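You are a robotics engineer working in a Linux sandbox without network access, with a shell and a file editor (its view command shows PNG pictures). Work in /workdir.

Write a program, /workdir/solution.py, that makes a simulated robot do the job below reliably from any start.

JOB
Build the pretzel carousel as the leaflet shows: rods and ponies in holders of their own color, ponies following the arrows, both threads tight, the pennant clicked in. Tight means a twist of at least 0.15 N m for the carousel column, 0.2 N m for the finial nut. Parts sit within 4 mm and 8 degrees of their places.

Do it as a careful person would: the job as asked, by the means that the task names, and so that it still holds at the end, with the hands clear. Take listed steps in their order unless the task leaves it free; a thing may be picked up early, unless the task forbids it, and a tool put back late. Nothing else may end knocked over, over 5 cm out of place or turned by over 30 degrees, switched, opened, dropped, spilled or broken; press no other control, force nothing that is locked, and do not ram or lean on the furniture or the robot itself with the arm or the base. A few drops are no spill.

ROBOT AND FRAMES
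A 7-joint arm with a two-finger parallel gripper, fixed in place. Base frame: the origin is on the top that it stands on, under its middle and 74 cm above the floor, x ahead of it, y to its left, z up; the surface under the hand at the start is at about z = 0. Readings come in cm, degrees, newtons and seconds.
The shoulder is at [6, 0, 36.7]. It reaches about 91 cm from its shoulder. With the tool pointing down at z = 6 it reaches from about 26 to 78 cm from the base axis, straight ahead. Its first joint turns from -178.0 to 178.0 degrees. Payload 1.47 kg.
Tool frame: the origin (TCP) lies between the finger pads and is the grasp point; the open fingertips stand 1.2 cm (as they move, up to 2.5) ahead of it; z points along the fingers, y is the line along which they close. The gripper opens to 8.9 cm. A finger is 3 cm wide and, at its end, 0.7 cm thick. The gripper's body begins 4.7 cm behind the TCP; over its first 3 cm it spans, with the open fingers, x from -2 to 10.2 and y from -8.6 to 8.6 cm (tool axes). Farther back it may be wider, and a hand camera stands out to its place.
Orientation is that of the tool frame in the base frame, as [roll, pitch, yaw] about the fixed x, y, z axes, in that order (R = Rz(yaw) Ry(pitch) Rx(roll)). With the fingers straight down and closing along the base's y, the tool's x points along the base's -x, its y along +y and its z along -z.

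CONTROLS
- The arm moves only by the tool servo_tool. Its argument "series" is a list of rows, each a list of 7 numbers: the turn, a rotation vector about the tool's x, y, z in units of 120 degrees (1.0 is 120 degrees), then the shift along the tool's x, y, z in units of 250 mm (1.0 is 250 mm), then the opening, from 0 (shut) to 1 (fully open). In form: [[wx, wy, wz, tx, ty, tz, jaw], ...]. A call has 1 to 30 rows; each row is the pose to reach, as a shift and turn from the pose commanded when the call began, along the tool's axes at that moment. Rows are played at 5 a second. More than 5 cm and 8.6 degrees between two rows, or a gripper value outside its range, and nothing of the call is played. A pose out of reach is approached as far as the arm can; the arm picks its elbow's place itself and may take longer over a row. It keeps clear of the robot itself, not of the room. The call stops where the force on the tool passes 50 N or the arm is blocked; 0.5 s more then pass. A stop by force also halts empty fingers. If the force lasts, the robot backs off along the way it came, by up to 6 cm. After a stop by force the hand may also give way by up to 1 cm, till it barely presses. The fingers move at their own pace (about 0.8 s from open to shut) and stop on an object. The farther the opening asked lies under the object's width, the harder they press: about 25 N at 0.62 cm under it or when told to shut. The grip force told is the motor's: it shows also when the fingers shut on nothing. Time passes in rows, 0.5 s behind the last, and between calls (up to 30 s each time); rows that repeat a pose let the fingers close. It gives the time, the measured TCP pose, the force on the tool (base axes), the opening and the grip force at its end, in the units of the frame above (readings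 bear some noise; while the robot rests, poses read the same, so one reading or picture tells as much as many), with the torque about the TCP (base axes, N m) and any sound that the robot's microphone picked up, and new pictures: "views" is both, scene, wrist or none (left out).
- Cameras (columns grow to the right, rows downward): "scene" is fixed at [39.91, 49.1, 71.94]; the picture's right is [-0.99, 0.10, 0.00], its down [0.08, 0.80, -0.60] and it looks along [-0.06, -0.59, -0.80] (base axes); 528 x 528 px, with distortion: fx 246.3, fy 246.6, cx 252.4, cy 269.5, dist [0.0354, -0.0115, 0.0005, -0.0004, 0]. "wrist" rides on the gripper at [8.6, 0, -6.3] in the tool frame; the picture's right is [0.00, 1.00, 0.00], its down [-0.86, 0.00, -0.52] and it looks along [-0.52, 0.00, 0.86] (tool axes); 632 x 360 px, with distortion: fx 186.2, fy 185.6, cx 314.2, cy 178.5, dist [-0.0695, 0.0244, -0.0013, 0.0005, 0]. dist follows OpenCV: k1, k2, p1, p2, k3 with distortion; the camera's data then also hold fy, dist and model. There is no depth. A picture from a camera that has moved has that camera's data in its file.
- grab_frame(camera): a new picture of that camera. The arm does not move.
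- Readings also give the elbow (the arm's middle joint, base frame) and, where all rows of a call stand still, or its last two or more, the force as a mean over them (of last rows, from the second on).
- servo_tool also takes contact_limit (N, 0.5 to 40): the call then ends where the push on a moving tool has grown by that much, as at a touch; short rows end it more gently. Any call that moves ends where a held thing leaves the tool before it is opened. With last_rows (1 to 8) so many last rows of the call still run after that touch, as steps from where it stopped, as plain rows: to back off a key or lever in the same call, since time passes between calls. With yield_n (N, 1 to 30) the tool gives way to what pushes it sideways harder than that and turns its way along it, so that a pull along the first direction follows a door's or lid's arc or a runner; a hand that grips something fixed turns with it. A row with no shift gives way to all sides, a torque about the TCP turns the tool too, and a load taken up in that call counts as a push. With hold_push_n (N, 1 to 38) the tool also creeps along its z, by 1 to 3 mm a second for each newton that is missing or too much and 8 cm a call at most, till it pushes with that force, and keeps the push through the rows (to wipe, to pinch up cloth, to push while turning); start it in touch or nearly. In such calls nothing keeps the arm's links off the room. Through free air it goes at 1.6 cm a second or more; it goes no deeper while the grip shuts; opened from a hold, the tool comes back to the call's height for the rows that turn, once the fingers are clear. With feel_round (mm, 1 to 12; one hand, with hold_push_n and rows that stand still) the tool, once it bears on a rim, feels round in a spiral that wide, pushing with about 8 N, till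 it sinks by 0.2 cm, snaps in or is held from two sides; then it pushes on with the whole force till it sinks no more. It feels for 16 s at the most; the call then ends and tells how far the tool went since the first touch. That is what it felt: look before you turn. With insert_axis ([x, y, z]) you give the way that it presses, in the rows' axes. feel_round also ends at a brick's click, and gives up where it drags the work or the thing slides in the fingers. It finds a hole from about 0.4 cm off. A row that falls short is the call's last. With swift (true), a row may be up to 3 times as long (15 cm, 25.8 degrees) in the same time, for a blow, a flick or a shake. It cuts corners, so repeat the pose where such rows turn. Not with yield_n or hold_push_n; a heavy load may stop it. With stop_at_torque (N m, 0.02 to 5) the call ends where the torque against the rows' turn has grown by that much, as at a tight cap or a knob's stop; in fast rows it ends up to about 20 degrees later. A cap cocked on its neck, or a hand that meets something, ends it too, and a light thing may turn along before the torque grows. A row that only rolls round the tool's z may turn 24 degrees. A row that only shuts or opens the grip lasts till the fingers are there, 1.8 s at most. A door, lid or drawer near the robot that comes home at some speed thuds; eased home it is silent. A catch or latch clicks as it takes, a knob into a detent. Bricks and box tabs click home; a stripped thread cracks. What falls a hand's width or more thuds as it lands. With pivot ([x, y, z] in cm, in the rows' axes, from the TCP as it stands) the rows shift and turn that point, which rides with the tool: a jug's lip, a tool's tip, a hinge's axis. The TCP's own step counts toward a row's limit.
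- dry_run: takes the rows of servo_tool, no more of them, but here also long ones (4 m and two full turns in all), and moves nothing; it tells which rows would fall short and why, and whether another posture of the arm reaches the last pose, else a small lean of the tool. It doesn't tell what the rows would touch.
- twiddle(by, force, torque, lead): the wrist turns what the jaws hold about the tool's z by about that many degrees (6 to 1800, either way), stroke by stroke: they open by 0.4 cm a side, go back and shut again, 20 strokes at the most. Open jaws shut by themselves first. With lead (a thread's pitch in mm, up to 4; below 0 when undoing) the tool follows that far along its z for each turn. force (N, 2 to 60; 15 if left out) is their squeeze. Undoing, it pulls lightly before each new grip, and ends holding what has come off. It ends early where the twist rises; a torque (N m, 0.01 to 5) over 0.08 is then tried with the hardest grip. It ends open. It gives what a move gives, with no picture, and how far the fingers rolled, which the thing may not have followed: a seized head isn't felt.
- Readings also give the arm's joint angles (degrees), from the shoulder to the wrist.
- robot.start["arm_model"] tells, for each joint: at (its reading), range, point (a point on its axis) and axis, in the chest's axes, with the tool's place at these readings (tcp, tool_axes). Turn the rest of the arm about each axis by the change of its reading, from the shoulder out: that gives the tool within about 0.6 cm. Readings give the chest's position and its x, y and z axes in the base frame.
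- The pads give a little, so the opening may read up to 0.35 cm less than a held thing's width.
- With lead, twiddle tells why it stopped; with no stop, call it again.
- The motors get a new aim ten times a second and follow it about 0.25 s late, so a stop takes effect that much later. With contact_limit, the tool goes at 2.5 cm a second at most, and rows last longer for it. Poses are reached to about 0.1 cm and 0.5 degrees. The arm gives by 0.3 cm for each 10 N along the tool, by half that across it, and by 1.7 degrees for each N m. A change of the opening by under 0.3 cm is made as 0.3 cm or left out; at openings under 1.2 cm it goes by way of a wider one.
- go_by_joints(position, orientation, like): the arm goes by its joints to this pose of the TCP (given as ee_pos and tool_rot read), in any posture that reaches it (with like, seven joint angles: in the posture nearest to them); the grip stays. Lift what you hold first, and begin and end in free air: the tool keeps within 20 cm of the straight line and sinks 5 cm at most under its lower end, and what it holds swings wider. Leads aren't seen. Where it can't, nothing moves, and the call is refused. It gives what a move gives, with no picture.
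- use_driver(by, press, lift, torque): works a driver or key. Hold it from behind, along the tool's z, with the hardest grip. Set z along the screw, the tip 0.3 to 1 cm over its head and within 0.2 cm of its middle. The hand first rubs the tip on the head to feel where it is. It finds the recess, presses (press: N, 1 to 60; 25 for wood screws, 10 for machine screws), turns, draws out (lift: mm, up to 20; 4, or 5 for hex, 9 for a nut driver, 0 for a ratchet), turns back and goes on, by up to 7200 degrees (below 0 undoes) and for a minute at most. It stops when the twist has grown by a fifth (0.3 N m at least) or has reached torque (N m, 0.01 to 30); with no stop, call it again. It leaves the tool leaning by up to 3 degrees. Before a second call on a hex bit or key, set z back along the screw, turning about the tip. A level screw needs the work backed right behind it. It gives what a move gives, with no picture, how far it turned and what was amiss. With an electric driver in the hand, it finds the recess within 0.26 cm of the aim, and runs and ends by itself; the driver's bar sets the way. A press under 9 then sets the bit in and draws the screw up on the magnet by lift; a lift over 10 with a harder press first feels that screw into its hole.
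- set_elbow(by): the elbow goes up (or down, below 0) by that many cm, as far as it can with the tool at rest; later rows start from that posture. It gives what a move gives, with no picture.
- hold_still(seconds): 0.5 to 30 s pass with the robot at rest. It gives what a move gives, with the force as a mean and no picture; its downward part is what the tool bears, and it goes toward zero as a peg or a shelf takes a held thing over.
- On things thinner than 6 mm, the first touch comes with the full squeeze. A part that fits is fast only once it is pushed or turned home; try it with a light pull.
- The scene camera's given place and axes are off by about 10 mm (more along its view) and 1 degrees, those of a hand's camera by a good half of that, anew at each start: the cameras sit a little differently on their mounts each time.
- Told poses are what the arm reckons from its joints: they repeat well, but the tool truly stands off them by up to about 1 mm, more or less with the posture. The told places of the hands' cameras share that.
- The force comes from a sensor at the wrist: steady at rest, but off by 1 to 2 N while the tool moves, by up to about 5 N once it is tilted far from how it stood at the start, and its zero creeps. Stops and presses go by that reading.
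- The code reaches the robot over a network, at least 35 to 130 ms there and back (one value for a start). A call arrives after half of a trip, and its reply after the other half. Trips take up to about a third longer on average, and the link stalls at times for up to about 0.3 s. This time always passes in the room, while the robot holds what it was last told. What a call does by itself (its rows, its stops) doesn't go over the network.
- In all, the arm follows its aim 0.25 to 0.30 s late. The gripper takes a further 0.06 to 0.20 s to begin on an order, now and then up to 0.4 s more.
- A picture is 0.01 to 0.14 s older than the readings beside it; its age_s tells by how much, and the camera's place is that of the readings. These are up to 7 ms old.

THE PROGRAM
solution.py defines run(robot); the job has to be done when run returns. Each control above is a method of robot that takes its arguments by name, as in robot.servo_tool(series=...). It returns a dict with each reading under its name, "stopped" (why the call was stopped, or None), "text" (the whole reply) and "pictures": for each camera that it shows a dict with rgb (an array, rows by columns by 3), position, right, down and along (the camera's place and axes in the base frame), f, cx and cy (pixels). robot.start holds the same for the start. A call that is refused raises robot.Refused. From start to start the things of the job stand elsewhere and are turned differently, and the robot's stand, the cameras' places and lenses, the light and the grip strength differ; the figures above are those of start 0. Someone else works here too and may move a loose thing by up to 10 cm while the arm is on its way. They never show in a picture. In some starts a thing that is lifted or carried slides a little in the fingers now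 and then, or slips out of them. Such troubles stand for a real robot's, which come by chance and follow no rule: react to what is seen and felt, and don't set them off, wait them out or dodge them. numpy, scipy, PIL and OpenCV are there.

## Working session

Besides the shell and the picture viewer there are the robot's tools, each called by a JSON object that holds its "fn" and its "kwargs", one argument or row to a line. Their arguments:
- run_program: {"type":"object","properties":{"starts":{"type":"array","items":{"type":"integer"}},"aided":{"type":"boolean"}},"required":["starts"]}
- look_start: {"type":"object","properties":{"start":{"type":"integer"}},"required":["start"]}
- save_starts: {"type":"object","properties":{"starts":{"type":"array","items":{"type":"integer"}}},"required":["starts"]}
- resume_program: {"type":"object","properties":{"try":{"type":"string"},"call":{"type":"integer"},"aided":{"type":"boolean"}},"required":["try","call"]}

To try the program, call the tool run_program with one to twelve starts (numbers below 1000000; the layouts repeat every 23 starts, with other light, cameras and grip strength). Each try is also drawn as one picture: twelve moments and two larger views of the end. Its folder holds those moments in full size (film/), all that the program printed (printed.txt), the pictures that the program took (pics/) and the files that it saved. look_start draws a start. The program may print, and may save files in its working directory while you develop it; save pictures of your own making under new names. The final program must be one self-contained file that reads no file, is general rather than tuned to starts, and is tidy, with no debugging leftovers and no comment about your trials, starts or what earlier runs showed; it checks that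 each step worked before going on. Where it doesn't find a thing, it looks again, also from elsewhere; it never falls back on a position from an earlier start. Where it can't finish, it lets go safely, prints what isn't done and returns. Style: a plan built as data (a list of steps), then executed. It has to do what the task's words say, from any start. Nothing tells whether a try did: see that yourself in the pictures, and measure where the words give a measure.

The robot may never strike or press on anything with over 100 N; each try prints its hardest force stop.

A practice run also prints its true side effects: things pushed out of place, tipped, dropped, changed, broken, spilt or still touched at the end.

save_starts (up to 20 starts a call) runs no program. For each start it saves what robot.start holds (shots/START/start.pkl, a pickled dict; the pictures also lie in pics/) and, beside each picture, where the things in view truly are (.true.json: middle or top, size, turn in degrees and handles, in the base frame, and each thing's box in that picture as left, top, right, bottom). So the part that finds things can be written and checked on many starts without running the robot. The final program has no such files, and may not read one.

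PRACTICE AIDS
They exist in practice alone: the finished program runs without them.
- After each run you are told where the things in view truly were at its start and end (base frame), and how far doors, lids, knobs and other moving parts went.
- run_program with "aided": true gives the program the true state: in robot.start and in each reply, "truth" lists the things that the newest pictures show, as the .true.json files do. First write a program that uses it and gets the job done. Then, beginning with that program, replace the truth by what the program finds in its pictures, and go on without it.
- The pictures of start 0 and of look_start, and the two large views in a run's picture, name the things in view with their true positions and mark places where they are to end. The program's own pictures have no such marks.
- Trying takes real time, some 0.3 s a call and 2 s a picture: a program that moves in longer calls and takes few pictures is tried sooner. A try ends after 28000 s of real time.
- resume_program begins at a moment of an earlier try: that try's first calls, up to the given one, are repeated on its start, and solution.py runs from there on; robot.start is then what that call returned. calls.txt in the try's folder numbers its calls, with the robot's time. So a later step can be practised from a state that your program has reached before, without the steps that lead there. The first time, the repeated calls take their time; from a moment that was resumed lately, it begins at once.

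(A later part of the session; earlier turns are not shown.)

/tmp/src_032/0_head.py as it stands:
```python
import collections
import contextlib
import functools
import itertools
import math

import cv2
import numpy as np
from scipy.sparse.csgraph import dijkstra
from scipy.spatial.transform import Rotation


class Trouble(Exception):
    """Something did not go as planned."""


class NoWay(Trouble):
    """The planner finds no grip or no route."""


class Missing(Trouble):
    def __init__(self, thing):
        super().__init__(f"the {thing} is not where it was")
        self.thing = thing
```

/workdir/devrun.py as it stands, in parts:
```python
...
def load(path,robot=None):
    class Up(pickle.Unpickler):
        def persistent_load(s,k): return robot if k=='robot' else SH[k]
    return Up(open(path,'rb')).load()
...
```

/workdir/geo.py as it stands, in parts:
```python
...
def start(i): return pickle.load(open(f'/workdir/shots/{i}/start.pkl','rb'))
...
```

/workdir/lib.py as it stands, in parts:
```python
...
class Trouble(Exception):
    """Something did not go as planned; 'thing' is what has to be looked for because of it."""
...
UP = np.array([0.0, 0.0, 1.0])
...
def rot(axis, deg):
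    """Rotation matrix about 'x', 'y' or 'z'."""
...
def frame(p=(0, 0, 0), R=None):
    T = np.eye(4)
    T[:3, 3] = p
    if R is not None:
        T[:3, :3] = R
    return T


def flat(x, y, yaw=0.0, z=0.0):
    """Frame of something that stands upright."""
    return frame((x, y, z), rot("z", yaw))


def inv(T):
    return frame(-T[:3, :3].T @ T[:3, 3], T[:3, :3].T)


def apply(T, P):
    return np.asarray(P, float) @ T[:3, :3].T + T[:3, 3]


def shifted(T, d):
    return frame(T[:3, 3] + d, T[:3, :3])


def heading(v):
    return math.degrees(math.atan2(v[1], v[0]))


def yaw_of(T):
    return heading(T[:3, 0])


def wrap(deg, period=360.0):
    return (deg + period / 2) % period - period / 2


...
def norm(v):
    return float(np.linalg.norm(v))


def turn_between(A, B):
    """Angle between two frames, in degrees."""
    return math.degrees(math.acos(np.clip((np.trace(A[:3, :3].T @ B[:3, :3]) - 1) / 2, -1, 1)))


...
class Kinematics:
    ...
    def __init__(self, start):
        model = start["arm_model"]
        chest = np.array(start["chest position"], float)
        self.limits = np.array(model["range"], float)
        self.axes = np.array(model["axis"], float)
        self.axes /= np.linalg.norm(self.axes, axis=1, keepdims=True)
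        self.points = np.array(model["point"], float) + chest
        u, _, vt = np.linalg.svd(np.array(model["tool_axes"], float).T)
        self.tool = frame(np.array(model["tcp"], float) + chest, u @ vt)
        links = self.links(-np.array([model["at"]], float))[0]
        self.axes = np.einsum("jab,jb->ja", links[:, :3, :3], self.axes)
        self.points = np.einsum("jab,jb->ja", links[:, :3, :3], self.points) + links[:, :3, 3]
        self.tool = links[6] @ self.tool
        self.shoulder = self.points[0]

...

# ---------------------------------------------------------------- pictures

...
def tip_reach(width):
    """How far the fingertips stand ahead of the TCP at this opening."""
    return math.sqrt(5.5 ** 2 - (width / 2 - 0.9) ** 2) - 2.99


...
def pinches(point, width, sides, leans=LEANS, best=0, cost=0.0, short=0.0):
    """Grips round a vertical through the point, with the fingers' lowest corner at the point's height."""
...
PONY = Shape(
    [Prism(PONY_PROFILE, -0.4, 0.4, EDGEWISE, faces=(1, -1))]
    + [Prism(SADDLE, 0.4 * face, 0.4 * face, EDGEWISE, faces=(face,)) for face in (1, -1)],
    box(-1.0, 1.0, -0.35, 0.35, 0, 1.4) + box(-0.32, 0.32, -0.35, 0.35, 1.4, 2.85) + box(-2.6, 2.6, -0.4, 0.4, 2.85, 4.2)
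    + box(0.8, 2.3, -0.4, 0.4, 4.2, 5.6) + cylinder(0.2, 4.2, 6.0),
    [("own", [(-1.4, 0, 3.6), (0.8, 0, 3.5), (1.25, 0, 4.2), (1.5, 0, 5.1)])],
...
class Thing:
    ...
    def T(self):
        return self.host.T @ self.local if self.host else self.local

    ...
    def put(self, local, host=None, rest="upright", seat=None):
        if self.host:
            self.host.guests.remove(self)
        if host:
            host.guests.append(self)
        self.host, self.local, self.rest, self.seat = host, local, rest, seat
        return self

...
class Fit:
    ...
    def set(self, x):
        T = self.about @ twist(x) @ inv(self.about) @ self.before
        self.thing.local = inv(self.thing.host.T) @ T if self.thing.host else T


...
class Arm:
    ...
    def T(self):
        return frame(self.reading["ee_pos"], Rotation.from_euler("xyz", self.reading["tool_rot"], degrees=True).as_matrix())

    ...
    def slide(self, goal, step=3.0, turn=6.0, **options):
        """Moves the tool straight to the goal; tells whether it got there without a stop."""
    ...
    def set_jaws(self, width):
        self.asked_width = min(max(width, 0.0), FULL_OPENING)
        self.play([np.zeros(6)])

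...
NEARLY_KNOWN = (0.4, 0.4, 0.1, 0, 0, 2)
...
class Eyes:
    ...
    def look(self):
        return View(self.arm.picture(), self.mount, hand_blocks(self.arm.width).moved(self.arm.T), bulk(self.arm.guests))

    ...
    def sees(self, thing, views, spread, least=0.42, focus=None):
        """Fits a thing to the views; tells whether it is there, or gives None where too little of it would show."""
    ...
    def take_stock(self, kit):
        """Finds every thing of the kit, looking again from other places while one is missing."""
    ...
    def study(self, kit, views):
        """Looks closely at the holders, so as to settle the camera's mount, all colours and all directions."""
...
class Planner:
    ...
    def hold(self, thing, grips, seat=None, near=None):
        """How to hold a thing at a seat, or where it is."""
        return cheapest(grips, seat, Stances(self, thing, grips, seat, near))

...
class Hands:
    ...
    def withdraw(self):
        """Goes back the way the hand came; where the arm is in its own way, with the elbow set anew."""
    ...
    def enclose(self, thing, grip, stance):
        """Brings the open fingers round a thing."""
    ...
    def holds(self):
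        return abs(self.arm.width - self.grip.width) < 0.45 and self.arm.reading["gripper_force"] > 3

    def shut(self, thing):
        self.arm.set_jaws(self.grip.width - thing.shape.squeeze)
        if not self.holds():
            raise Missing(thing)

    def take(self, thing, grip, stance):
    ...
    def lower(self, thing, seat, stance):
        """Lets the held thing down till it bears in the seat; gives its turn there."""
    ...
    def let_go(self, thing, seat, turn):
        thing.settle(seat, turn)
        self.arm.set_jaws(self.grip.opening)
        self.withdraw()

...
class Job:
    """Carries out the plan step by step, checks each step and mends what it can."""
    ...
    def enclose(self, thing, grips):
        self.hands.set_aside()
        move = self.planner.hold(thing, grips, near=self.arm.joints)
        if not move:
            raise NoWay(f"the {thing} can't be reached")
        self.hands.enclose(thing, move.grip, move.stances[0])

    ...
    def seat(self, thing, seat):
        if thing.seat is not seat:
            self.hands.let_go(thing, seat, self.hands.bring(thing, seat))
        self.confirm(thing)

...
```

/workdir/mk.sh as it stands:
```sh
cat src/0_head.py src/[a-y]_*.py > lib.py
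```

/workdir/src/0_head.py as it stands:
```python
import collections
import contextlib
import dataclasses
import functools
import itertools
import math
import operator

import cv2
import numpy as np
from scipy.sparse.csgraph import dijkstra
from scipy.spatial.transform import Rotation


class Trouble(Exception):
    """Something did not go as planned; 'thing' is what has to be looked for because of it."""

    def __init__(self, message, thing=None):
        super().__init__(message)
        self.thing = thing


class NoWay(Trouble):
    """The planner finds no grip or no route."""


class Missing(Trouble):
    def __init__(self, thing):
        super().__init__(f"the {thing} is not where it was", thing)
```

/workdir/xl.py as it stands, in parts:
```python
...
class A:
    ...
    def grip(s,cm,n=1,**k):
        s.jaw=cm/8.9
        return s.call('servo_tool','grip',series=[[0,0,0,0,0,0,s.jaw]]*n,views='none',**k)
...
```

```bash
cd /workdir && python3 - <<'E'
import json,glob
t=json.load(open(sorted(glob.glob('shots/0/pics/*scene*.true.json'))[0]))
L=t if isinstance(t,list) else t.get('things',t)
for x in L:
    if 'pony' in x['name'] or 'guide' in x['name']: print(x)
E
python3 - <<'E'
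import sys; sys.path.insert(0,'/workdir')
import glob,devrun,numpy as np
for d in sorted(glob.glob('/workdir/runs/03[23]_*')):
    F={}
    for f in sorted(glob.glob(d+'/s[0-9]*.pkl'))[::2]:
        try: e=devrun.load(f)
        except Exception as x: continue
        if e.arm.guests: F.setdefault(e.arm.guests[0].name,[]).append(e.arm.reading['gripper_force'])
    print(d[-11:],{k:round(float(np.median(v)),1) for k,v in F.items()})
E
grep -n "squeeze" /tmp/src_032/f_shapes.py; grep -B8 "left the tool" runs/029_start13/log.txt | cut -c1-170 | tail -12
```

```text
{'name': 'rod guide', 'centre': [32.3, 11.3, 1.0], 'size': [11.0, 10.8, 2.0], 'yaw': -90.0, 'tilt': 0, 'foot_top_z': [0.0, 2.0], 'box': [252, 290, 287, 321]}
{'name': 'blue pony', 'centre': [18.1, -31.3, 4.0], 'size': [5.4, 0.8, 6.0], 'yaw': -118.0, 'tilt': 0, 'foot_top_z': [1.0, 7.0], 'box': [288, 197, 294, 213]}
{'name': 'yellow pony', 'centre': [23.4, -34.1, 4.0], 'size': [5.4, 0.8, 6.0], 'yaw': -118.0, 'tilt': 0, 'foot_top_z': [1.0, 7.0], 'box': [274, 194, 280, 205]}
{'name': 'purple pony', 'centre': [28.7, -36.9, 4.0], 'size': [5.4, 0.8, 6.0], 'yaw': -118.0, 'tilt': 0, 'foot_top_z': [1.0, 7.0], 'box': [261, 190, 267, 205]}
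{'name': 'blue pony', 'centre': [14.0, -38.9, 4.0], 'size': [5.4, 0.8, 6.0], 'yaw': -118.0, 'tilt': 0, 'foot_top_z': [1.0, 7.0], 'box': [294, 185, 300, 200]}
{'name': 'yellow pony', 'centre': [19.3, -41.7, 4.0], 'size': [5.4, 0.8, 6.0], 'yaw': -118.0, 'tilt': 0, 'foot_top_z': [1.0, 7.0], 'box': [281, 182, 287, 197]}
{'name': 'purple pony', 'centre': [24.6, -44.5, 4.0], 'size': [5.4, 0.8, 6.0], 'yaw': -118.0, 'tilt': 0, 'foot_top_z': [1.0, 7.0], 'box': [268, 178, 274, 194]}
/032_start0 {'base': 25.0, 'column': 24.6, 'rod guide': 24.6, 'rod': 13.4, 'pony': 18.1, 'canopy': 24.6, 'finial nut': 25.5, 'pennant': 23.9}
032_start12 {'base': 28.3, 'column': 28.1, 'rod guide': 28.0, 'rod': 11.3, 'pony': 17.4, 'canopy': 27.9, 'finial nut': 28.5, 'pennant': 26.8}
032_start15 {'base': 27.6, 'column': 28.0, 'rod guide': 27.6, 'rod': 12.8, 'pony': 17.8, 'canopy': 27.6, 'finial nut': 28.0, 'pennant': 26.9}
032_start16 {'base': 28.0, 'column': 27.6, 'rod guide': 27.5, 'rod': 10.1}
032_start17 {'base': 27.5, 'column': 27.8, 'rod guide': 28.0, 'rod': 14.5, 'pony': 17.8, 'canopy': 27.7, 'finial nut': 27.6, 'pennant': 26.9}
032_start19 {'column': 27.8, 'rod guide': 27.8, 'rod': 11.2, 'pony': 17.6, 'canopy': 28.1, 'finial nut': 28.5}
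032_start22 {'column': 28.4, 'rod guide': 27.9, 'rod': 10.9, 'pony': 17.7}
/032_start3 {'column': 28.1}
/033_start1 {'column': 27.0, 'rod guide': 27.0, 'rod': 10.4, 'pony': 15.3}
033_start16 {'base': 28.1, 'column': 28.2, 'rod guide': 27.9, 'rod': 9.5, 'pony': 17.3}
033_start19 {'column': 28.0, 'rod guide': 27.9, 'rod': 11.2, 'pony': 17.6, 'canopy': 28.3, 'finial nut': 28.0, 'pennant': 27.0}
/033_start2 {'base': 27.7, 'column': 27.9, 'rod guide': 28.0, 'rod': 11.0, 'pony': 18.0, 'canopy': 27.9, 'finial nut': 28.2, 'pennant': 26.8}
033_start22 {'column': 27.8, 'rod guide': 28.5, 'rod': 10.7, 'pony': 17.1}
/033_start3 {'column': 27.8, 'rod guide': 27.6, 'rod': 10.7, 'pony': 17.7, 'canopy': 28.5, 'finial nut': 27.8, 'pennant': 27.4}
/033_start4 {'column': 26.1, 'rod guide': 26.3, 'rod': 12.3, 'pony': 17.9, 'canopy': 26.1, 'finial nut': 25.8, 'pennant': 24.8}
/033_start5 {'column': 27.6, 'rod guide': 28.0, 'rod': 10.4, 'pony': 15.0}
34:    The jaws are asked to shut by 'squeeze' under its width: a little for what is brittle."""
36:    def __init__(self, solids, blocks, spots, turns=(0,), rests=None, squeeze=FULL_OPENING):
37:        self.solids, self.blocks, self.turns, self.squeeze = solids, blocks, turns, squeeze
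100:    squeeze=0.38)
122:    squeeze=0.45)
371 pic p101
   fit purple pony HELD n9 m1.00 [-0.08  0.04  0.09] [-0.  -0.6  0. ] | err [ 0.18 -0.06] z0 0.9/1.0 tilt 1 dyaw -0.7
372 servo  n3 d1.60 dq3 0 t 771.3 [79.11, 29.36, 8.46] [-179.9, -29.9, -9.8] F [-1.1, -0.4, 0.4] T [0.05, -0.11, 0.03] w 0.79 q [27, 71, -4, 54, -25, 32, 54]
373 servo  n13 d13.20 dq3 2 t 774.5 [78.93, 29.41, 21.61] [-179.9, -29.9, -9.8] F [-1.2, -0.7, 0.3] T [0.08, -0.13, 0.05] w 0.79 q [27, 57, -2, 59, -23, 42, 50]
374 go_by  dq 2 t 776.4 [68.43, 18.99, 21.7] [179.6, -30.0, -9.5] F [-0.9, -0.6, 0.4] T [0.07, -0.08, 0.05] w 0.79 q [20, 29, -2, 106, -37, 22, 60]
375 pic p102
   fit purple pony HELD n9 m0.89 [-0.1   0.04  0.03] [-0.1 -0.3  0. ] | err [ 0.06 -0.14] z0 15.8/15.9 tilt 0 dyaw -0.8
376 servo {'contact_limit': 7.0} n5 d11.27 dq3 -5 t 779.4 [68.49, 18.94, 15.68] [-179.9, -30.0, -9.8] F [-0.8, -0.7, 0.6] T [0.08, -0.06, 0.05] w 0.0 q [23, 36, -6, 106, 
    ['heard: thud', 'stopped in row 3: the held thing left the tool']
```

```bash
cd /workdir && ls v | head -50; ls; nproc
```

```text
a.png
b.png
m0.png
m12.png
m18.png
m6.png
o0.png
o16.png
o19.png
o7.png
s0.png
__pycache__
c1.py
c2.py
cal007.pkl
ctx.py
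dev.py
devrun.py
dv.py
ed.py
fake.py
geo.py
hand.pkl
held032.pkl
lg.py
lib.py
m2.py
m3.py
m4.py
m5.py
m6.py
m7.py
m8.py
m9.py
meas.py
mk.sh
mont.py
mounts024.pkl
ov.py
pics
runs
shots
sol_dev.py
solution.py
src
start0
t_cal.py
t_col.py
t_find.py
t_g.py
t_hand.py
t_held.py
t_ik.py
t_job.py
t_loc0.py
t_map.py
t_moved.py
t_ov.py
t_plan.py
t_pw.py
t_scene.py
t_self.py
t_self2.py
t_slide.py
t_stock.py
t_survey.py
t_why.py
t_x.py
t_y.py
v
xl.py
2
```

```bash
cd /workdir && cat > x_grip.py <<'E'
import sys; sys.path.insert(0,'/workdir')
import lib, dev, numpy as np, traceback
from lib import *
V={'A':(1.9,0.45),'B':(1.4,0.45),'C':(1.9,9),'D':(1.9,0.25),'E':None,'F':(3.2,0.45)}
def main(robot):
    r=dev.Spy(robot); P=dev.P
    job=Job(r); job.eyes.take_stock(job.kit); kit=job.kit
    job.eyes.study(kit,[]) 
    arm,hands=job.arm,job.hands
    rng=np.random.default_rng(int(abs(robot.start['pictures']['scene']['position'][0])*1000))
    alive=list(kit.ponies); res=[]
    def truth(t):
        job.eyes.look(); c=[x for x in r.truth if x['name']==str(t)]
        mid=apply(t.T,(0,0,3))
        if not c: return None
        x=min(c,key=lambda x:norm(mid-x['centre'])); return np.round(x['centre']-mid,1),x['tilt'],round(wrap(x['yaw']-yaw_of(t.T),180))
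    for k,v in enumerate(list(rng.permutation(list(V)))+list(rng.permutation(list(V)))):
        if not alive: break
        t=alive[k%len(alive)]
        grips=pinches((-0.2,0,2.9),0.8,(0,180),(-15,0,15)) if v=='E' else pinches((0,0,V[v][0]),5.3,(90,270),(15,22))
        PONY.squeeze=0.45 if v=='E' else V[v][1]
        try:
            m=job.planner.hold(t,grips,near=arm.joints)
            if not m: continue
            hands.enclose(t,m.grip,m.stances[0]); T0=arm.asked; back=list(hands.way_back); seat=t.seat; loc=t.local
            for c in range(3):
                hands.shut(t); t.put(inv(arm.T)@t.T,arm); W=[arm.width]; f=arm.reading['gripper_force']
                top=shifted(T0,back[-1]-T0[:3,3]); gate=shifted(T0,1.6*UP); side=rot('z',heading(T0[:3,3])+90)@(7,0,0)
                for g,st in ((gate,1.2),(top,1.2),(shifted(top,side),3),(shifted(top,-side),3),(top,3)):
                    arm.slide(g,st); W.append(arm.width)
                    if not hands.holds(): break
                tr=truth(t)
                if hands.holds():
                    arm.slide(gate,1.5); W.append(arm.width)
                if not hands.holds():
                    res.append(v+':DROP'); P('##R',v,c,'DROP',f,W); raise Trouble('drop')
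                ev=abs(W[-1]-W[1])>0.035 or (tr and (tr[1]>3 or abs(tr[0][2])>0.25))
                P('##R',v,c,'ev' if ev else 'ok',f,W,tr); res.append(v+(':ev' if ev else ''))
                arm.slide(T0,0.2,contact_limit=3); bad=norm((arm.T-T0)[:3,3])>0.6
                arm.set_jaws(m.grip.opening); t.put(loc,seat.host,'upright',seat)
                if bad: raise Trouble('stuck')
                arm.slide(T0)
                if ev: break
            hands.withdraw()
        except Trouble as e:
            P('##',e); alive.remove(t); arm.set_jaws(m.grip.opening); hands.withdraw()
            if t.held: t.put(loc,seat.host,'upright',seat)
    print(' '.join(res))
E
cat > solution.py <<'E'
import sys; sys.path.insert(0,'/workdir')
import x_grip
def run(robot): x_grip.main(robot)
E
sh mk.sh; python3 -c "import x_grip"
```

```text
(no output)
```

{"fn": "run_program", "kwargs": {
  "starts": [16,22,4,3,2,5],
  "aided": true
}}

```text
start 16: the program ran to its end; ended at 490 s after 288 calls; force stops 0; side effects: none; picture: runs/034_start16/film.png
truly, at the start (base frame, cm): carousel base middle [26.6, 14.1, 2.1], turned -86.0 degrees; rod guide middle [32.8, 35.0, 1.0], turned -95.0 degrees; pink pretzel rod middle [23.3, -4.3, 7.4], turned 94.0 degrees; white pretzel rod middle [34.6, -3.5, 7.4], turned 94.0 degrees; pink pretzel rod middle [27.1, -4.0, 7.4], turned 94.0 degrees; white pretzel rod middle [38.4, -3.2, 7.4], turned 94.0 degrees; pink pretzel rod middle [30.8, -3.8, 7.4], turned 94.0 degrees; white pretzel rod middle [42.2, -2.9, 7.4], turned 94.0 degrees; blue pony middle [17.9, -18.0, 4.0], turned -73.0 degrees; yellow pony middle [23.7, -16.3, 4.0], turned -73.0 degrees; purple pony middle [29.4, -14.6, 4.0], turned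 -73.0 degrees; blue pony middle [20.4, -26.3, 4.0], turned -73.0 degrees; yellow pony middle [26.1, -24.6, 4.0], turned -73.0 degrees; purple pony middle [31.9, -22.9, 4.0], turned -73.0 degrees; striped canopy middle [38.2, 55.5, 2.9], turned 123.0 degrees; carousel column middle [7.1, 43.8, 1.1], turned 89.0 degrees
truly, at the end (base frame, cm): carousel base middle [26.6, 14.1, 2.1], turned -86.0 degrees; rod guide middle [32.8, 35.0, 1.0], turned -95.0 degrees; pink pretzel rod middle [23.3, -4.3, 7.4], turned 94.0 degrees; white pretzel rod middle [34.6, -3.5, 7.4], turned 94.0 degrees; pink pretzel rod middle [27.1, -4.0, 7.4], turned 94.0 degrees; white pretzel rod middle [38.4, -3.2, 7.4], turned 94.0 degrees; pink pretzel rod middle [30.8, -3.8, 7.4], turned 94.0 degrees; white pretzel rod middle [42.2, -2.9, 7.4], turned 94.0 degrees; blue pony middle [17.7, -18.9, 4.0], turned -73.0 degrees; yellow pony middle [23.8, -17.1, 4.0], turned -73.0 degrees; purple pony middle [29.5, -15.4, 4.0], turned -73.0 degrees; blue pony middle [20.5, -27.1, 4.0], turned -74.0 degrees; yellow pony middle [26.3, -25.3, 4.0], turned -73.0 degrees; purple pony middle [32.0, -23.7, 4.0], turned -73.0 degrees; striped canopy middle [38.2, 55.5, 2.9], turned 123.0 degrees; carousel column middle [7.1, 43.8, 1.1], turned 89.0 degrees
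A A A F:DROP D D D:ev C C C E E E B:ev C C:ev E

start 22: the program ran to its end; ended at 359 s after 218 calls; force stops 0; side effects: none; picture: runs/034_start22/film.png
truly, at the start (base frame, cm): carousel base middle [39.5, 8.1, 2.1], turned 51.0 degrees; rod guide middle [64.7, 13.2, 1.0], turned -137.0 degrees; pink pretzel rod middle [25.6, -1.4, 7.4], turned 43.0 degrees; white pretzel rod middle [33.4, -9.8, 7.4], turned 43.0 degrees; pink pretzel rod middle [28.2, -4.2, 7.4], turned 43.0 degrees; white pretzel rod middle [35.9, -12.6, 7.4], turned 43.0 degrees; pink pretzel rod middle [30.8, -7.0, 7.4], turned 43.0 degrees; white pretzel rod middle [38.5, -15.4, 7.4], turned 43.0 degrees; blue pony middle [16.9, -14.5, 4.0], turned -126.0 degrees; yellow pony middle [21.7, -18.0, 4.0], turned -126.0 degrees; purple pony middle [26.6, -21.5, 4.0], turned -126.0 degrees; blue pony middle [11.9, -21.5, 4.0], turned -126.0 degrees; yellow pony middle [16.7, -25.0, 4.0], turned -126.0 degrees; purple pony middle [21.6, -28.5, 4.0], turned -126.0 degrees; striped canopy middle [79.3, 26.1, 2.9], turned -147.0 degrees; carousel column middle [47.1, 28.2, 1.1], turned -6.0 degrees
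truly, at the end (base frame, cm): carousel base middle [39.5, 8.1, 2.1], turned 51.0 degrees; rod guide middle [64.7, 13.2, 1.0], turned -137.0 degrees; pink pretzel rod middle [25.6, -1.4, 7.4], turned 43.0 degrees; white pretzel rod middle [33.4, -9.8, 7.4], turned 43.0 degrees; pink pretzel rod middle [28.2, -4.2, 7.4], turned 43.0 degrees; white pretzel rod middle [35.9, -12.6, 7.4], turned 43.0 degrees; pink pretzel rod middle [30.8, -7.0, 7.4], turned 43.0 degrees; white pretzel rod middle [38.5, -15.4, 7.4], turned 43.0 degrees; blue pony middle [17.1, -14.0, 3.6], turned -124.0 degrees; yellow pony middle [21.2, -18.7, 4.0], turned -126.0 degrees; purple pony middle [26.2, -22.0, 4.0], turned -125.0 degrees; blue pony middle [11.4, -22.2, 4.0], turned -125.0 degrees; yellow pony middle [17.2, -29.0, 2.0], turned -31.0 degrees; purple pony middle [21.2, -29.0, 4.0], turned -125.0 degrees; striped canopy middle [79.3, 26.1, 2.9], turned -147.0 degrees; carousel column middle [47.1, 28.2, 1.1], turned -6.0 degrees
F:DROP E E B:DROP D D D C:ev D D D A

start 4: the program ran to its end; ended at 481 s after 284 calls; force stops 0; side effects: none; picture: runs/034_start4/film.png
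truly, at the start (base frame, cm): carousel base middle [35.2, -26.1, 2.1], turned 180.0 degrees; rod guide middle [56.5, -33.5, 1.0], turned -167.0 degrees; pink pretzel rod middle [18.9, -21.5, 7.4], turned 4.0 degrees; white pretzel rod middle [19.7, -32.9, 7.4], turned 4.0 degrees; pink pretzel rod middle [19.1, -25.3, 7.4], turned 4.0 degrees; white pretzel rod middle [20.0, -36.7, 7.4], turned 4.0 degrees; pink pretzel rod middle [19.4, -29.1, 7.4], turned 4.0 degrees; white pretzel rod middle [20.2, -40.5, 7.4], turned 4.0 degrees; blue pony middle [9.3, -20.2, 4.0], turned 178.0 degrees; yellow pony middle [9.1, -26.2, 4.0], turned 178.0 degrees; purple pony middle [8.9, -32.2, 4.0], turned 178.0 degrees; blue pony middle [0.7, -20.0, 4.0], turned 178.0 degrees; yellow pony middle [0.5, -26.0, 4.0], turned 178.0 degrees; purple pony middle [0.3, -32.0, 4.0], turned 178.0 degrees; striped canopy middle [79.6, -41.2, 2.9], turned -129.0 degrees; carousel column middle [74.1, -20.9, 1.1], turned -106.0 degrees
truly, at the end (base frame, cm): carousel base middle [35.2, -26.1, 2.1], turned 180.0 degrees; rod guide middle [56.5, -33.5, 1.0], turned -167.0 degrees; pink pretzel rod middle [18.9, -21.5, 7.4], turned 4.0 degrees; white pretzel rod middle [19.7, -32.9, 7.4], turned 4.0 degrees; pink pretzel rod middle [19.1, -25.3, 7.4], turned 4.0 degrees; white pretzel rod middle [20.0, -36.7, 7.4], turned 4.0 degrees; pink pretzel rod middle [19.4, -29.1, 7.4], turned 4.0 degrees; white pretzel rod middle [20.2, -40.5, 7.4], turned 4.0 degrees; blue pony middle [8.5, -20.1, 4.0], turned 179.0 degrees; yellow pony middle [8.3, -26.1, 4.0], turned 178.0 degrees; purple pony middle [8.1, -32.1, 4.0], turned 179.0 degrees; blue pony middle [-0.1, -20.2, 4.0], turned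 179.0 degrees; yellow pony middle [-0.2, -25.9, 4.0], turned 179.0 degrees; purple pony middle [-2.8, -49.7, 0.4], turned 22.0 degrees; striped canopy middle [79.6, -41.2, 2.9], turned -129.0 degrees; carousel column middle [74.1, -20.9, 1.1], turned -106.0 degrees
D D:ev E E E F:DROP A A A B:ev C C C:DROP E E E D:ev

start 3: the program ran to its end; ended at 424 s after 276 calls; force stops 0; side effects: none; picture: runs/034_start3/film.png
truly, at the start (base frame, cm): carousel base middle [18.7, -35.5, 2.1], turned 94.0 degrees; rod guide middle [17.3, -52.6, 1.0], turned 88.0 degrees; pink pretzel rod middle [34.5, -18.8, 7.4], turned -86.0 degrees; white pretzel rod middle [23.1, -19.7, 7.4], turned -86.0 degrees; pink pretzel rod middle [30.7, -19.1, 7.4], turned -86.0 degrees; white pretzel rod middle [19.3, -19.9, 7.4], turned -86.0 degrees; pink pretzel rod middle [26.9, -19.4, 7.4], turned -86.0 degrees; white pretzel rod middle [15.6, -20.2, 7.4], turned -86.0 degrees; blue pony middle [29.3, -1.7, 4.0], turned 99.0 degrees; yellow pony middle [23.4, -2.7, 4.0], turned 99.0 degrees; purple pony middle [17.5, -3.7, 4.0], turned 99.0 degrees; blue pony middle [27.9, 6.8, 4.0], turned 99.0 degrees; yellow pony middle [22.0, 5.8, 4.0], turned 99.0 degrees; purple pony middle [16.1, 4.8, 4.0], turned 99.0 degrees; striped canopy middle [29.1, -73.4, 2.9], turned -151.0 degrees; carousel column middle [33.7, -43.2, 1.1], turned -177.0 degrees
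truly, at the end (base frame, cm): carousel base middle [18.7, -35.5, 2.1], turned 94.0 degrees; rod guide middle [17.3, -52.6, 1.0], turned 88.0 degrees; pink pretzel rod middle [34.5, -18.8, 7.4], turned -86.0 degrees; white pretzel rod middle [23.1, -19.7, 7.4], turned -86.0 degrees; pink pretzel rod middle [30.7, -19.1, 7.4], turned -86.0 degrees; white pretzel rod middle [19.3, -19.9, 7.4], turned -86.0 degrees; pink pretzel rod middle [26.9, -19.4, 7.4], turned -86.0 degrees; white pretzel rod middle [15.6, -20.2, 7.4], turned -86.0 degrees; blue pony middle [29.5, -1.8, 4.3], turned 101.0 degrees; yellow pony middle [23.5, -2.0, 4.0], turned 101.0 degrees; purple pony middle [17.8, -4.6, 3.6], turned 101.0 degrees; blue pony middle [27.8, 7.4, 4.0], turned 101.0 degrees; yellow pony middle [21.9, 6.4, 4.0], turned 101.0 degrees; purple pony middle [16.0, 5.2, 4.0], turned 101.0 degrees; striped canopy middle [29.1, -73.4, 2.9], turned -151.0 degrees; carousel column middle [33.7, -43.2, 1.1], turned -177.0 degrees
A A A E E E C C:ev B B B F:DROP E E E C

start 2: the program ran to its end; ended at 742 s after 427 calls; force stops 0; side effects: none; picture: runs/034_start2/film.png
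truly, at the start (base frame, cm): carousel base middle [25.0, 28.5, 2.1], turned 0.0 degrees; rod guide middle [6.9, 35.1, 1.0], turned 116.0 degrees; pink pretzel rod middle [41.4, 18.6, 7.4], turned -176.0 degrees; white pretzel rod middle [40.5, 30.0, 7.4], turned -176.0 degrees; pink pretzel rod middle [41.1, 22.4, 7.4], turned -176.0 degrees; white pretzel rod middle [40.2, 33.8, 7.4], turned -176.0 degrees; pink pretzel rod middle [40.8, 26.2, 7.4], turned -176.0 degrees; white pretzel rod middle [39.9, 37.6, 7.4], turned -176.0 degrees; blue pony middle [50.9, 27.3, 4.0], turned -9.0 degrees; yellow pony middle [51.8, 33.2, 4.0], turned -9.0 degrees; purple pony middle [52.7, 39.1, 4.0], turned -9.0 degrees; blue pony middle [59.4, 26.0, 4.0], turned -9.0 degrees; yellow pony middle [60.3, 31.9, 4.0], turned -9.0 degrees; purple pony middle [61.2, 37.9, 4.0], turned -9.0 degrees; striped canopy middle [-19.2, 39.5, 2.9], turned -39.0 degrees; carousel column middle [18.4, 40.5, 1.1], turned -2.0 degrees
truly, at the end (base frame, cm): carousel base middle [25.0, 28.5, 2.1], turned 0.0 degrees; rod guide middle [6.9, 35.1, 1.0], turned 116.0 degrees; pink pretzel rod middle [41.4, 18.6, 7.4], turned -176.0 degrees; white pretzel rod middle [40.5, 30.0, 7.4], turned -176.0 degrees; pink pretzel rod middle [41.1, 22.4, 7.4], turned -176.0 degrees; white pretzel rod middle [40.2, 33.8, 7.4], turned -176.0 degrees; pink pretzel rod middle [40.8, 26.2, 7.4], turned -176.0 degrees; white pretzel rod middle [39.9, 37.6, 7.4], turned -176.0 degrees; blue pony middle [52.2, 27.4, 4.0], turned -8.0 degrees; yellow pony middle [53.2, 33.7, 4.0], turned -8.0 degrees; purple pony middle [54.4, 43.5, 1.1], turned -12.0 degrees; blue pony middle [60.8, 26.5, 4.0], turned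 -8.0 degrees; yellow pony middle [61.8, 32.8, 4.0], turned -8.0 degrees; purple pony middle [60.9, 44.0, 0.4], turned 73.0 degrees; striped canopy middle [-19.2, 39.5, 2.9], turned -39.0 degrees; carousel column middle [18.4, 40.5, 1.1], turned -2.0 degrees
B E E E A A A C C C F:DROP D D D D D D A C C B B B E E E F:ev

start 5: the program ran to its end; ended at 412 s after 244 calls; force stops 0; side effects: none; picture: runs/034_start5/film.png
truly, at the start (base frame, cm): carousel base middle [31.0, 34.9, 2.1], turned -82.0 degrees; rod guide middle [31.9, 55.8, 1.0], turned -103.0 degrees; pink pretzel rod middle [21.3, 16.5, 7.4], turned 95.0 degrees; white pretzel rod middle [32.7, 17.5, 7.4], turned 95.0 degrees; pink pretzel rod middle [25.1, 16.8, 7.4], turned 95.0 degrees; white pretzel rod middle [36.5, 17.8, 7.4], turned 95.0 degrees; pink pretzel rod middle [28.9, 17.2, 7.4], turned 95.0 degrees; white pretzel rod middle [40.3, 18.1, 7.4], turned 95.0 degrees; blue pony middle [25.3, 4.6, 4.0], turned -101.0 degrees; yellow pony middle [31.2, 3.5, 4.0], turned -101.0 degrees; purple pony middle [37.1, 2.3, 4.0], turned -101.0 degrees; blue pony middle [23.7, -3.8, 4.0], turned -101.0 degrees; yellow pony middle [29.6, -5.0, 4.0], turned -101.0 degrees; purple pony middle [35.4, -6.1, 4.0], turned -101.0 degrees; striped canopy middle [35.6, 76.8, 2.9], turned -144.0 degrees; carousel column middle [13.1, 37.9, 1.1], turned 40.0 degrees
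truly, at the end (base frame, cm): carousel base middle [31.0, 34.9, 2.1], turned -82.0 degrees; rod guide middle [31.9, 55.8, 1.0], turned -103.0 degrees; pink pretzel rod middle [21.3, 16.5, 7.4], turned 95.0 degrees; white pretzel rod middle [32.7, 17.5, 7.4], turned 95.0 degrees; pink pretzel rod middle [25.1, 16.8, 7.4], turned 95.0 degrees; white pretzel rod middle [36.5, 17.8, 7.4], turned 95.0 degrees; pink pretzel rod middle [28.9, 17.2, 7.4], turned 95.0 degrees; white pretzel rod middle [40.3, 18.1, 7.4], turned 95.0 degrees; blue pony middle [25.7, 5.3, 3.6], turned -102.0 degrees; yellow pony middle [31.3, 2.6, 4.0], turned -102.0 degrees; purple pony middle [37.1, 1.4, 4.0], turned -102.0 degrees; blue pony middle [23.6, -4.5, 4.0], turned -102.0 degrees; yellow pony middle [29.5, -5.8, 4.0], turned -102.0 degrees; purple pony middle [35.4, -7.0, 4.0], turned -103.0 degrees; striped canopy middle [35.6, 76.8, 2.9], turned -144.0 degrees; carousel column middle [13.1, 37.9, 1.1], turned 40.0 degrees
C C C:ev F:DROP B B B D D D A A:ev E D:ev
```

```bash
cd /workdir && cat runs/034_*/log.txt | grep "##R" | python3 -c "
import sys,collections,re
C=collections.Counter(); 
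L=[l.strip() for l in sys.stdin]
for l in L: p=l.split(); C[p[1],p[3]]+=1
print(sorted(C.items()))
for l in sorted(L):
    if ' ok ' not in l: print(re.sub(r'array|, ',' ',l[4:]))
print([l[4:] for l in L if l.startswith('##R E')][:6])
"; cat runs/034_*/log.txt | grep "^## " | sort | uniq -c
```

```text
[(('A', 'ev'), 1), (('A', 'ok'), 15), (('B', 'DROP'), 1), (('B', 'ev'), 2), (('B', 'ok'), 10), (('C', 'DROP'), 1), (('C', 'ev'), 4), (('C', 'ok'), 15), (('D', 'ev'), 4), (('D', 'ok'), 18), (('E', 'ok'), 25), (('F', 'DROP'), 6), (('F', 'ev'), 1)]
A 1 ev 17.7 [5.29 5.29 5.29 5.29 5.29 5.16 5.16] ( ([-0.  -0.  -0.1]) 11 1)
B 0 DROP 17.8 [5.33 5.28 4.8]
B 0 ev 17.8 [5.28 5.28 5.28 5.24 5.24 5.24 5.24] ( ([-0.   0.1 -0.1]) 4 1)
B 0 ev 18.0 [5.28 5.28 5.28 5.28 5.23 5.23 5.23] ( ([ 0.  -0.1 -0.2]) 5 0)
C 0 ev 27.4 [5.28 5.2 5.2 5.2 5.2 5.2 5.2] ( ([-0.2  0.1 -0.3]) 10 2)
C 1 ev 27.6 [5.27 5.27 5.27 5.27 5.27 5.27 5.21] ( ([-0.  0.  0.]) 1 0)
C 1 ev 28.4 [5.28 5.28 5.28 5.21 5.21 5.21 5.21] ( ([-0.  -0.1 -0.2]) 7 0)
C 2 DROP 25.2 [5.28 5.28 5.28 5.28 5.28 5.28 1.84]
C 2 ev 27.7 [5.29 5.29 5.29 5.29 5.24 5.24 5.24] ( ([-0.   0.  -0.1]) 5 0)
D 0 ev 17.5 [5.32 5.32 5.28 5.28 5.28 5.28 5.28] ( ([ 0.   0.1 -0. ]) 1 1)
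D 0 ev 17.8 [5.32 5.32 5.29 5.29 5.29 5.29 5.29] ( ([ 0.  -0.  -0.1]) 4 1)
D 1 ev 17.2 [5.32 5.32 5.24 5.24 5.24 5.24 5.24] ( ([-0.   0.1 -0. ]) 5 0)
D 2 ev 17.9 [5.28 5.28 5.28 5.28 5.23 5.23 5.23] ( ([-0.  -0.1 -0.1]) 4 0)
F 0 DROP 16.6 [5.15 5.72]
F 0 DROP 17.1 [5.12 4.8]
F 0 DROP 17.3 [5.11 4.85]
F 0 DROP 17.6 [5.16 4.81]
F 0 DROP 17.7 [5.12 4.81]
F 0 DROP 17.8 [5.11 4.85]
F 0 ev 17.5 [5.07 5.0 5.0 5.0 5.0 5.0 5.0] ( ([ 0.  -0.  -0.1]) 7 -1)
['E 0 ok 22.3 [0.79, 0.79, 0.79, 0.79, 0.79, 0.79, 0.79] (array([ 0.2, -0.5,  0. ]), 0, 0)', 'E 1 ok 17.2 [0.79, 0.79, 0.79, 0.79, 0.79, 0.79, 0.79] (array([ 0. , -0.3,  0.1]), 0, 0)', 'E 2 ok 16.0 [0.79, 0.79, 0.79, 0.79, 0.79, 0.79, 0.79] (array([ 0.1, -0.3,  0.1]), 0, 0)', 'E 0 ok 22.1 [0.79, 0.79, 0.79, 0.79, 0.79, 0.79, 0.79] (array([-0. , -0.1, -0. ]), 0, 0)', 'E 0 ok 23.0 [0.81, 0.81, 0.81, 0.81, 0.81, 0.81, 0.81] (array([-0.3,  0.1, -0. ]), 0, 0)', 'E 1 ok 23.3 [0.81, 0.81, 0.81, 0.81, 0.81, 0.81, 0.81] (array([-0.1, -0. ,  0. ]), 0, 0)']
      8 ## drop
     20 ## stuck
      3 ## the blue pony is not where it was
      3 ## the yellow pony is not where it was
```

```bash
cd /workdir && cat dv.py | head -40; python3 - <<'E'
import pickle,cv2,numpy as np
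ims=[]
for d,n in (('033_start3',62),('033_start3',67),('033_start3',79),('033_start4',144)):
    p=pickle.load(open('runs/%s/p%03d.pkl'%(d,n),'rb')); im=p['rgb'][70:230,235:395]
    print(p['w'],p['tool_rot'],p['ee_pos'])
    ims.append(cv2.resize(im,None,fx=3.5,fy=3.5,interpolation=cv2.INTER_CUBIC))
cv2.imwrite('v/a.png',np.vstack([np.hstack(ims[:2]),np.hstack(ims[2:])])[:,:,::-1])
E
```

```text
import sys; sys.path.insert(0,'/workdir')
import pickle,glob,time
from lib import *
import geo
np.set_printoptions(precision=2,suppress=True,linewidth=170)
def rpy(r): return Rotation.from_euler('xyz',r,degrees=True).as_matrix()
def pview(path,mount=np.eye(4)):
    p=pickle.load(open(path,'rb')); v=View(p,mount,hand_blocks(p['w']).moved(frame(p['ee_pos'],rpy(p['tool_rot'])))); v.pic=p; return v
def rdir(run,st=''): return sorted(glob.glob(f'/workdir/runs/{run}_start{st or "*"}'))
def true_things(truth):
    out=[]
    for t in truth:
        n=t['name']; c=np.array(t['centre']); z0=t['foot_top_z'][0]
        sh={'base':BASE,'guide':GUIDE,'rod':ROD,'pony':PONY,'canopy':CANOPY,'column':COLUMN,'nut':NUT}.get(n.split()[-1])
        if sh is None: continue
        th=Thing(n,sh,n.split()[0] if sh in(ROD,PONY) else None)
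        if sh is COLUMN and t['tilt']>45: th.put(flat(c[0],c[1],t['yaw'])@flat(-8.54,0)@sh.rests['lying'].pose)
        else: th.put(flat(c[0],c[1],t['yaw'],z0))
        out.append(th)
    return out
def overlay(things,v,size=400,hiders=Blocks(),pad=8,label=''):
    P,uv,n=seen_outline(things,v,hiders)
    if not len(uv): return np.zeros((size,size,3),np.uint8)
    m=(uv.min(0)+uv.max(0))/2; h=np.ptp(uv,axis=0).max()/2+pad; k=size/2/h
    M=np.array([[k,0,size/2-k*m[0]],[0,k,size/2-k*m[1]]])
    im=cv2.warpAffine(v.rgb.astype(np.uint8)[:,:,::-1],M,(size,size),flags=cv2.INTER_CUBIC)
    for q in uv: cv2.circle(im,tuple(np.round((M@[*q,1])*16).astype(int)),14,(0,0,255),-1,cv2.LINE_AA,4)
    cv2.putText(im,label,(3,14),0,.5,(0,255,255))
    return im
def sheet(ims,c=4):
    ims=list(ims)
    while len(ims)%c: ims.append(ims[0]*0)
    cv2.imwrite('/workdir/v/a.png',np.vstack([np.hstack(ims[i:i+c]) for i in range(0,len(ims),c)]))
def true_holders(th):
    rods=[t for t in th if t.shape is ROD]; pk=np.mean([t.T[:3,3] for t in rods if t.colour=='pink'],0); wh=np.mean([t.T[:3,3] for t in rods if t.colour=='white'],0)
    c=(pk+wh)/2+(wh-pk)/11.4*(-1.9); rack=Thing('rack',RACK).put(flat(c[0],c[1],heading(pk-wh)-90))
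    po=[t for t in th if t.shape is PONY]; c=np.mean([t.T[:3,3] for t in po],0); tray=Thing('tray',TRAY).put(flat(c[0],c[1],yaw_of(po[0].T)))
    return rack,tray
def full_truth(st):
    T=geo.truth(st%23); o={}
5.27 [-179.9, 38.0, 93.4] [18.11, -27.87, 19.46]
5.17 [179.9, 14.9, -86.6] [19.14, -43.22, 19.33]
5.12 [180.0, 15.1, 9.4] [29.43, -1.78, 19.68]
5.24 [179.9, 15.2, -91.6] [0.24, -32.08, 19.72]
```

View /workdir/v/a.png

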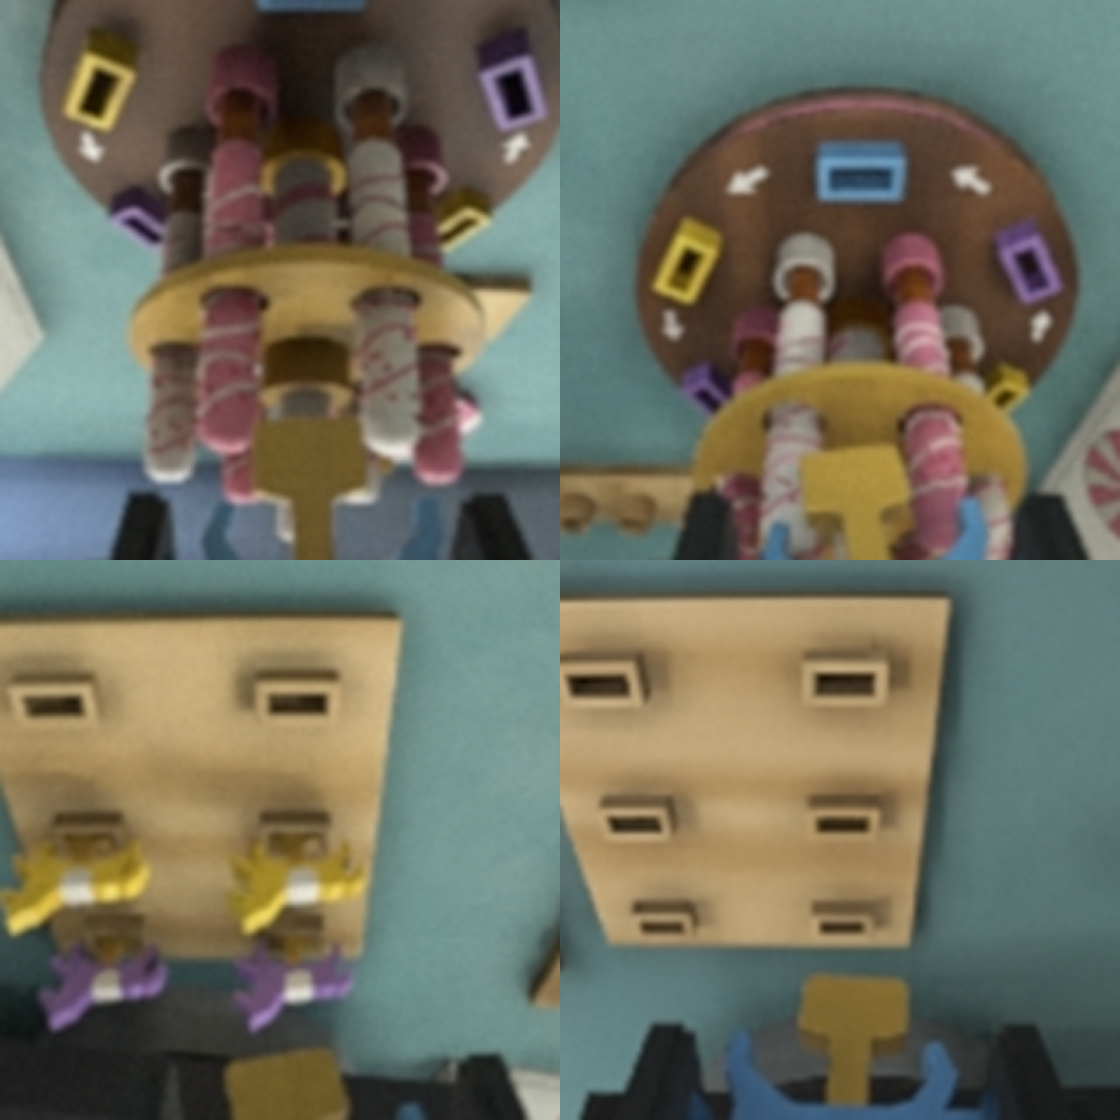

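```bash
cd /workdir && python3 - <<'E'
import pickle,cv2,numpy as np
ims=[]
for d,n in (('033_start3',62),('033_start3',67),('033_start3',79),('033_start4',144)):
    p=pickle.load(open('runs/%s/p%03d.pkl'%(d,n),'rb')); im=p['rgb'][185:325,245:385]
    im=(255*(im/255.)**0.7).astype(np.uint8)
    ims.append(cv2.resize(im,None,fx=3.6,fy=3.6,interpolation=cv2.INTER_CUBIC))
cv2.imwrite('v/a.png',np.vstack([np.hstack(ims[:2]),np.hstack(ims[2:])])[:,:,::-1])
E
```

```text
(no output)
```

View /workdir/v/a.png

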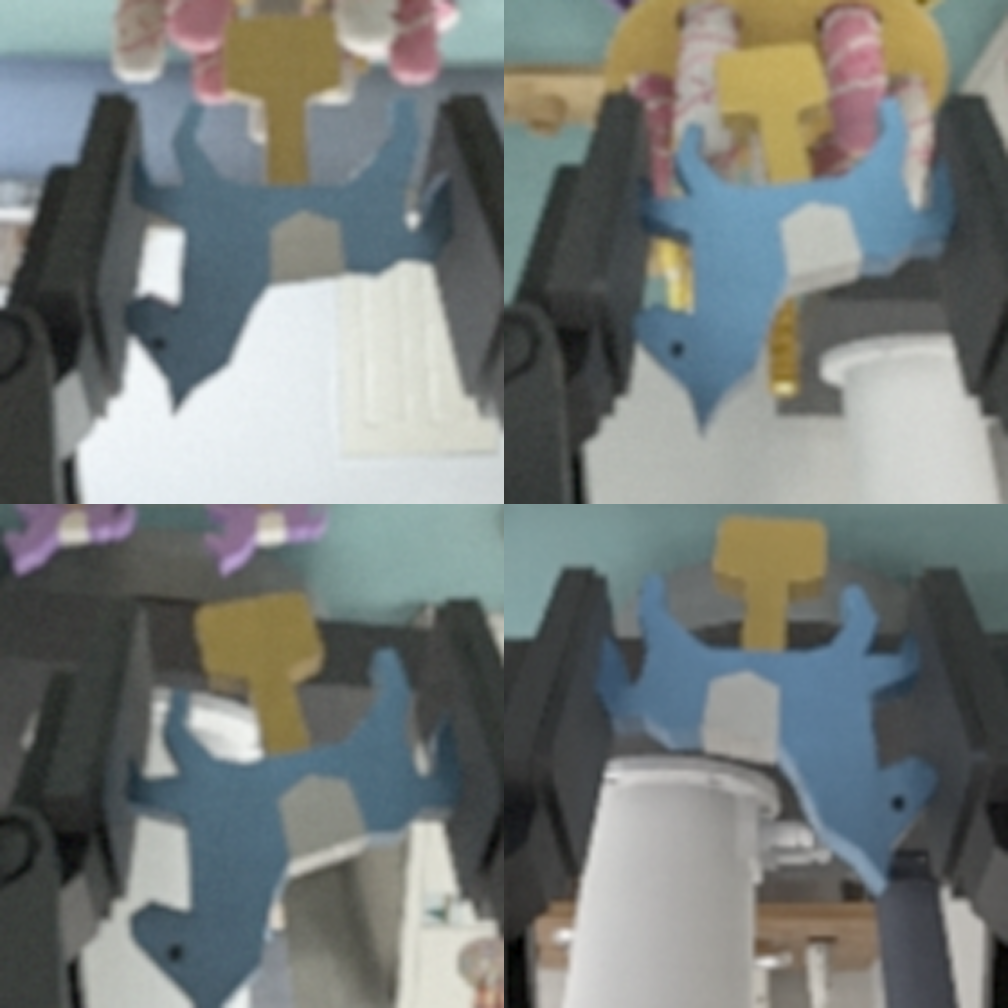

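```bash
cd /workdir && cat > x_grip.py <<'E'
import sys; sys.path.insert(0,'/workdir')
import lib, dev, numpy as np, traceback
from lib import *
V={'G':(1.9,12),'H':(1.4,12),'I':(1.9,6),'K':(0.7,0),'L':(1.9,18),'M':(0.9,9)}
def rolled(grips,a):
    c=frame((0,0,3.4)); return [g._replace(pose=c@frame(R=rot('y',a))@inv(c)@g.pose) for g in grips]
def main(robot):
    r=dev.Spy(robot); P=dev.P
    job=Job(r); job.eyes.take_stock(job.kit); kit=job.kit
    job.eyes.study(kit,[]) 
    arm,hands=job.arm,job.hands
    rng=np.random.default_rng(int(abs(robot.start['pictures']['scene']['position'][0])*1000))
    alive=list(kit.ponies); res=[]
    def truth(t):
        job.eyes.look(); c=[x for x in r.truth if x['name']==str(t)]
        mid=apply(t.T,(0,0,3))
        if not c: return None
        x=min(c,key=lambda x:norm(mid-x['centre'])); return 'p%d'%(r.n-1),np.round((x['centre']-mid)@t.T[:3,:3],1).tolist(),x['tilt'],round(wrap(x['yaw']-yaw_of(t.T),180))
    for k,v in enumerate(list(rng.permutation(list(V)))+list(rng.permutation(list(V)))):
        if not alive: break
        t=alive[k%len(alive)]
        grips=rolled(pinches((0,0,V[v][0]),5.3,(90,270),(15,22)),V[v][1])
        try:
            m=job.planner.hold(t,grips,near=arm.joints)
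            if not m: continue
            seat=t.seat; loc=t.local
            hands.take(t,m.grip,m.stances[0]); top=arm.asked; side=rot('z',heading(top[:3,3])+90)@(7,0,0)
            W=[arm.width]; t0=truth(t)
            for c in range(4):
                for g,st in ((shifted(top,side),3),(shifted(top,-side),3),(top,3),(shifted(top,-6*UP),1.2),(top,1.2)):
                    arm.slide(g,st); W.append(arm.width)
                    if not hands.holds(): P('##R',v,'DROP',c,sorted(set(W),key=W.index),t0); raise Trouble('drop')
            t1=truth(t)
            P('##R',v,'ev' if abs(W[-1]-W[0])>0.05 or t0 and t1 and abs(t0[2]-t1[2])>1 else 'ok',4,sorted(set(W),key=W.index),t0,t1)
            job.eyes.sees(kit.tray,[job.eyes.look()],NEARLY_KNOWN)
            s=seat._replace(turns=(min((0,180),key=lambda a:turn_between(seat.pose@flat(0,0,a),loc)),))
            m2=job.planner.hold(t,[m.grip._replace(pose=inv(t.local))],s,arm.joints)
            if not m2: raise Trouble('no way back')
            hands.let_go(t,s,hands.lower(t,s,m2.stances[0]))
        except Trouble as e:
            P('##',v,e); alive.remove(t); arm.set_jaws(m.grip.opening); hands.withdraw()
            if t.held: t.put(loc,seat.host,'upright',seat)
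E
python3 - <<'E'
import sys; sys.path.insert(0,'/workdir')
from x_grip import *
g=rolled(pinches((0,0,1.9),5.3,(90,),(15,)),12)[0]; print(np.round(g.pose,2)); print([np.round(apply(g.pose,(0,y,tip_reach(5.3))),2) for y in (-2.65,2.65)])
E
```

```text
[[-0.05  0.98 -0.2   0.22]
 [ 0.97 -0.   -0.26  0.08]
 [-0.25 -0.21 -0.94  4.41]
 [ 0.    0.    0.    1.  ]]
[array([-2.82, -0.5 ,  2.86]), array([ 2.36, -0.5 ,  1.76])]
```

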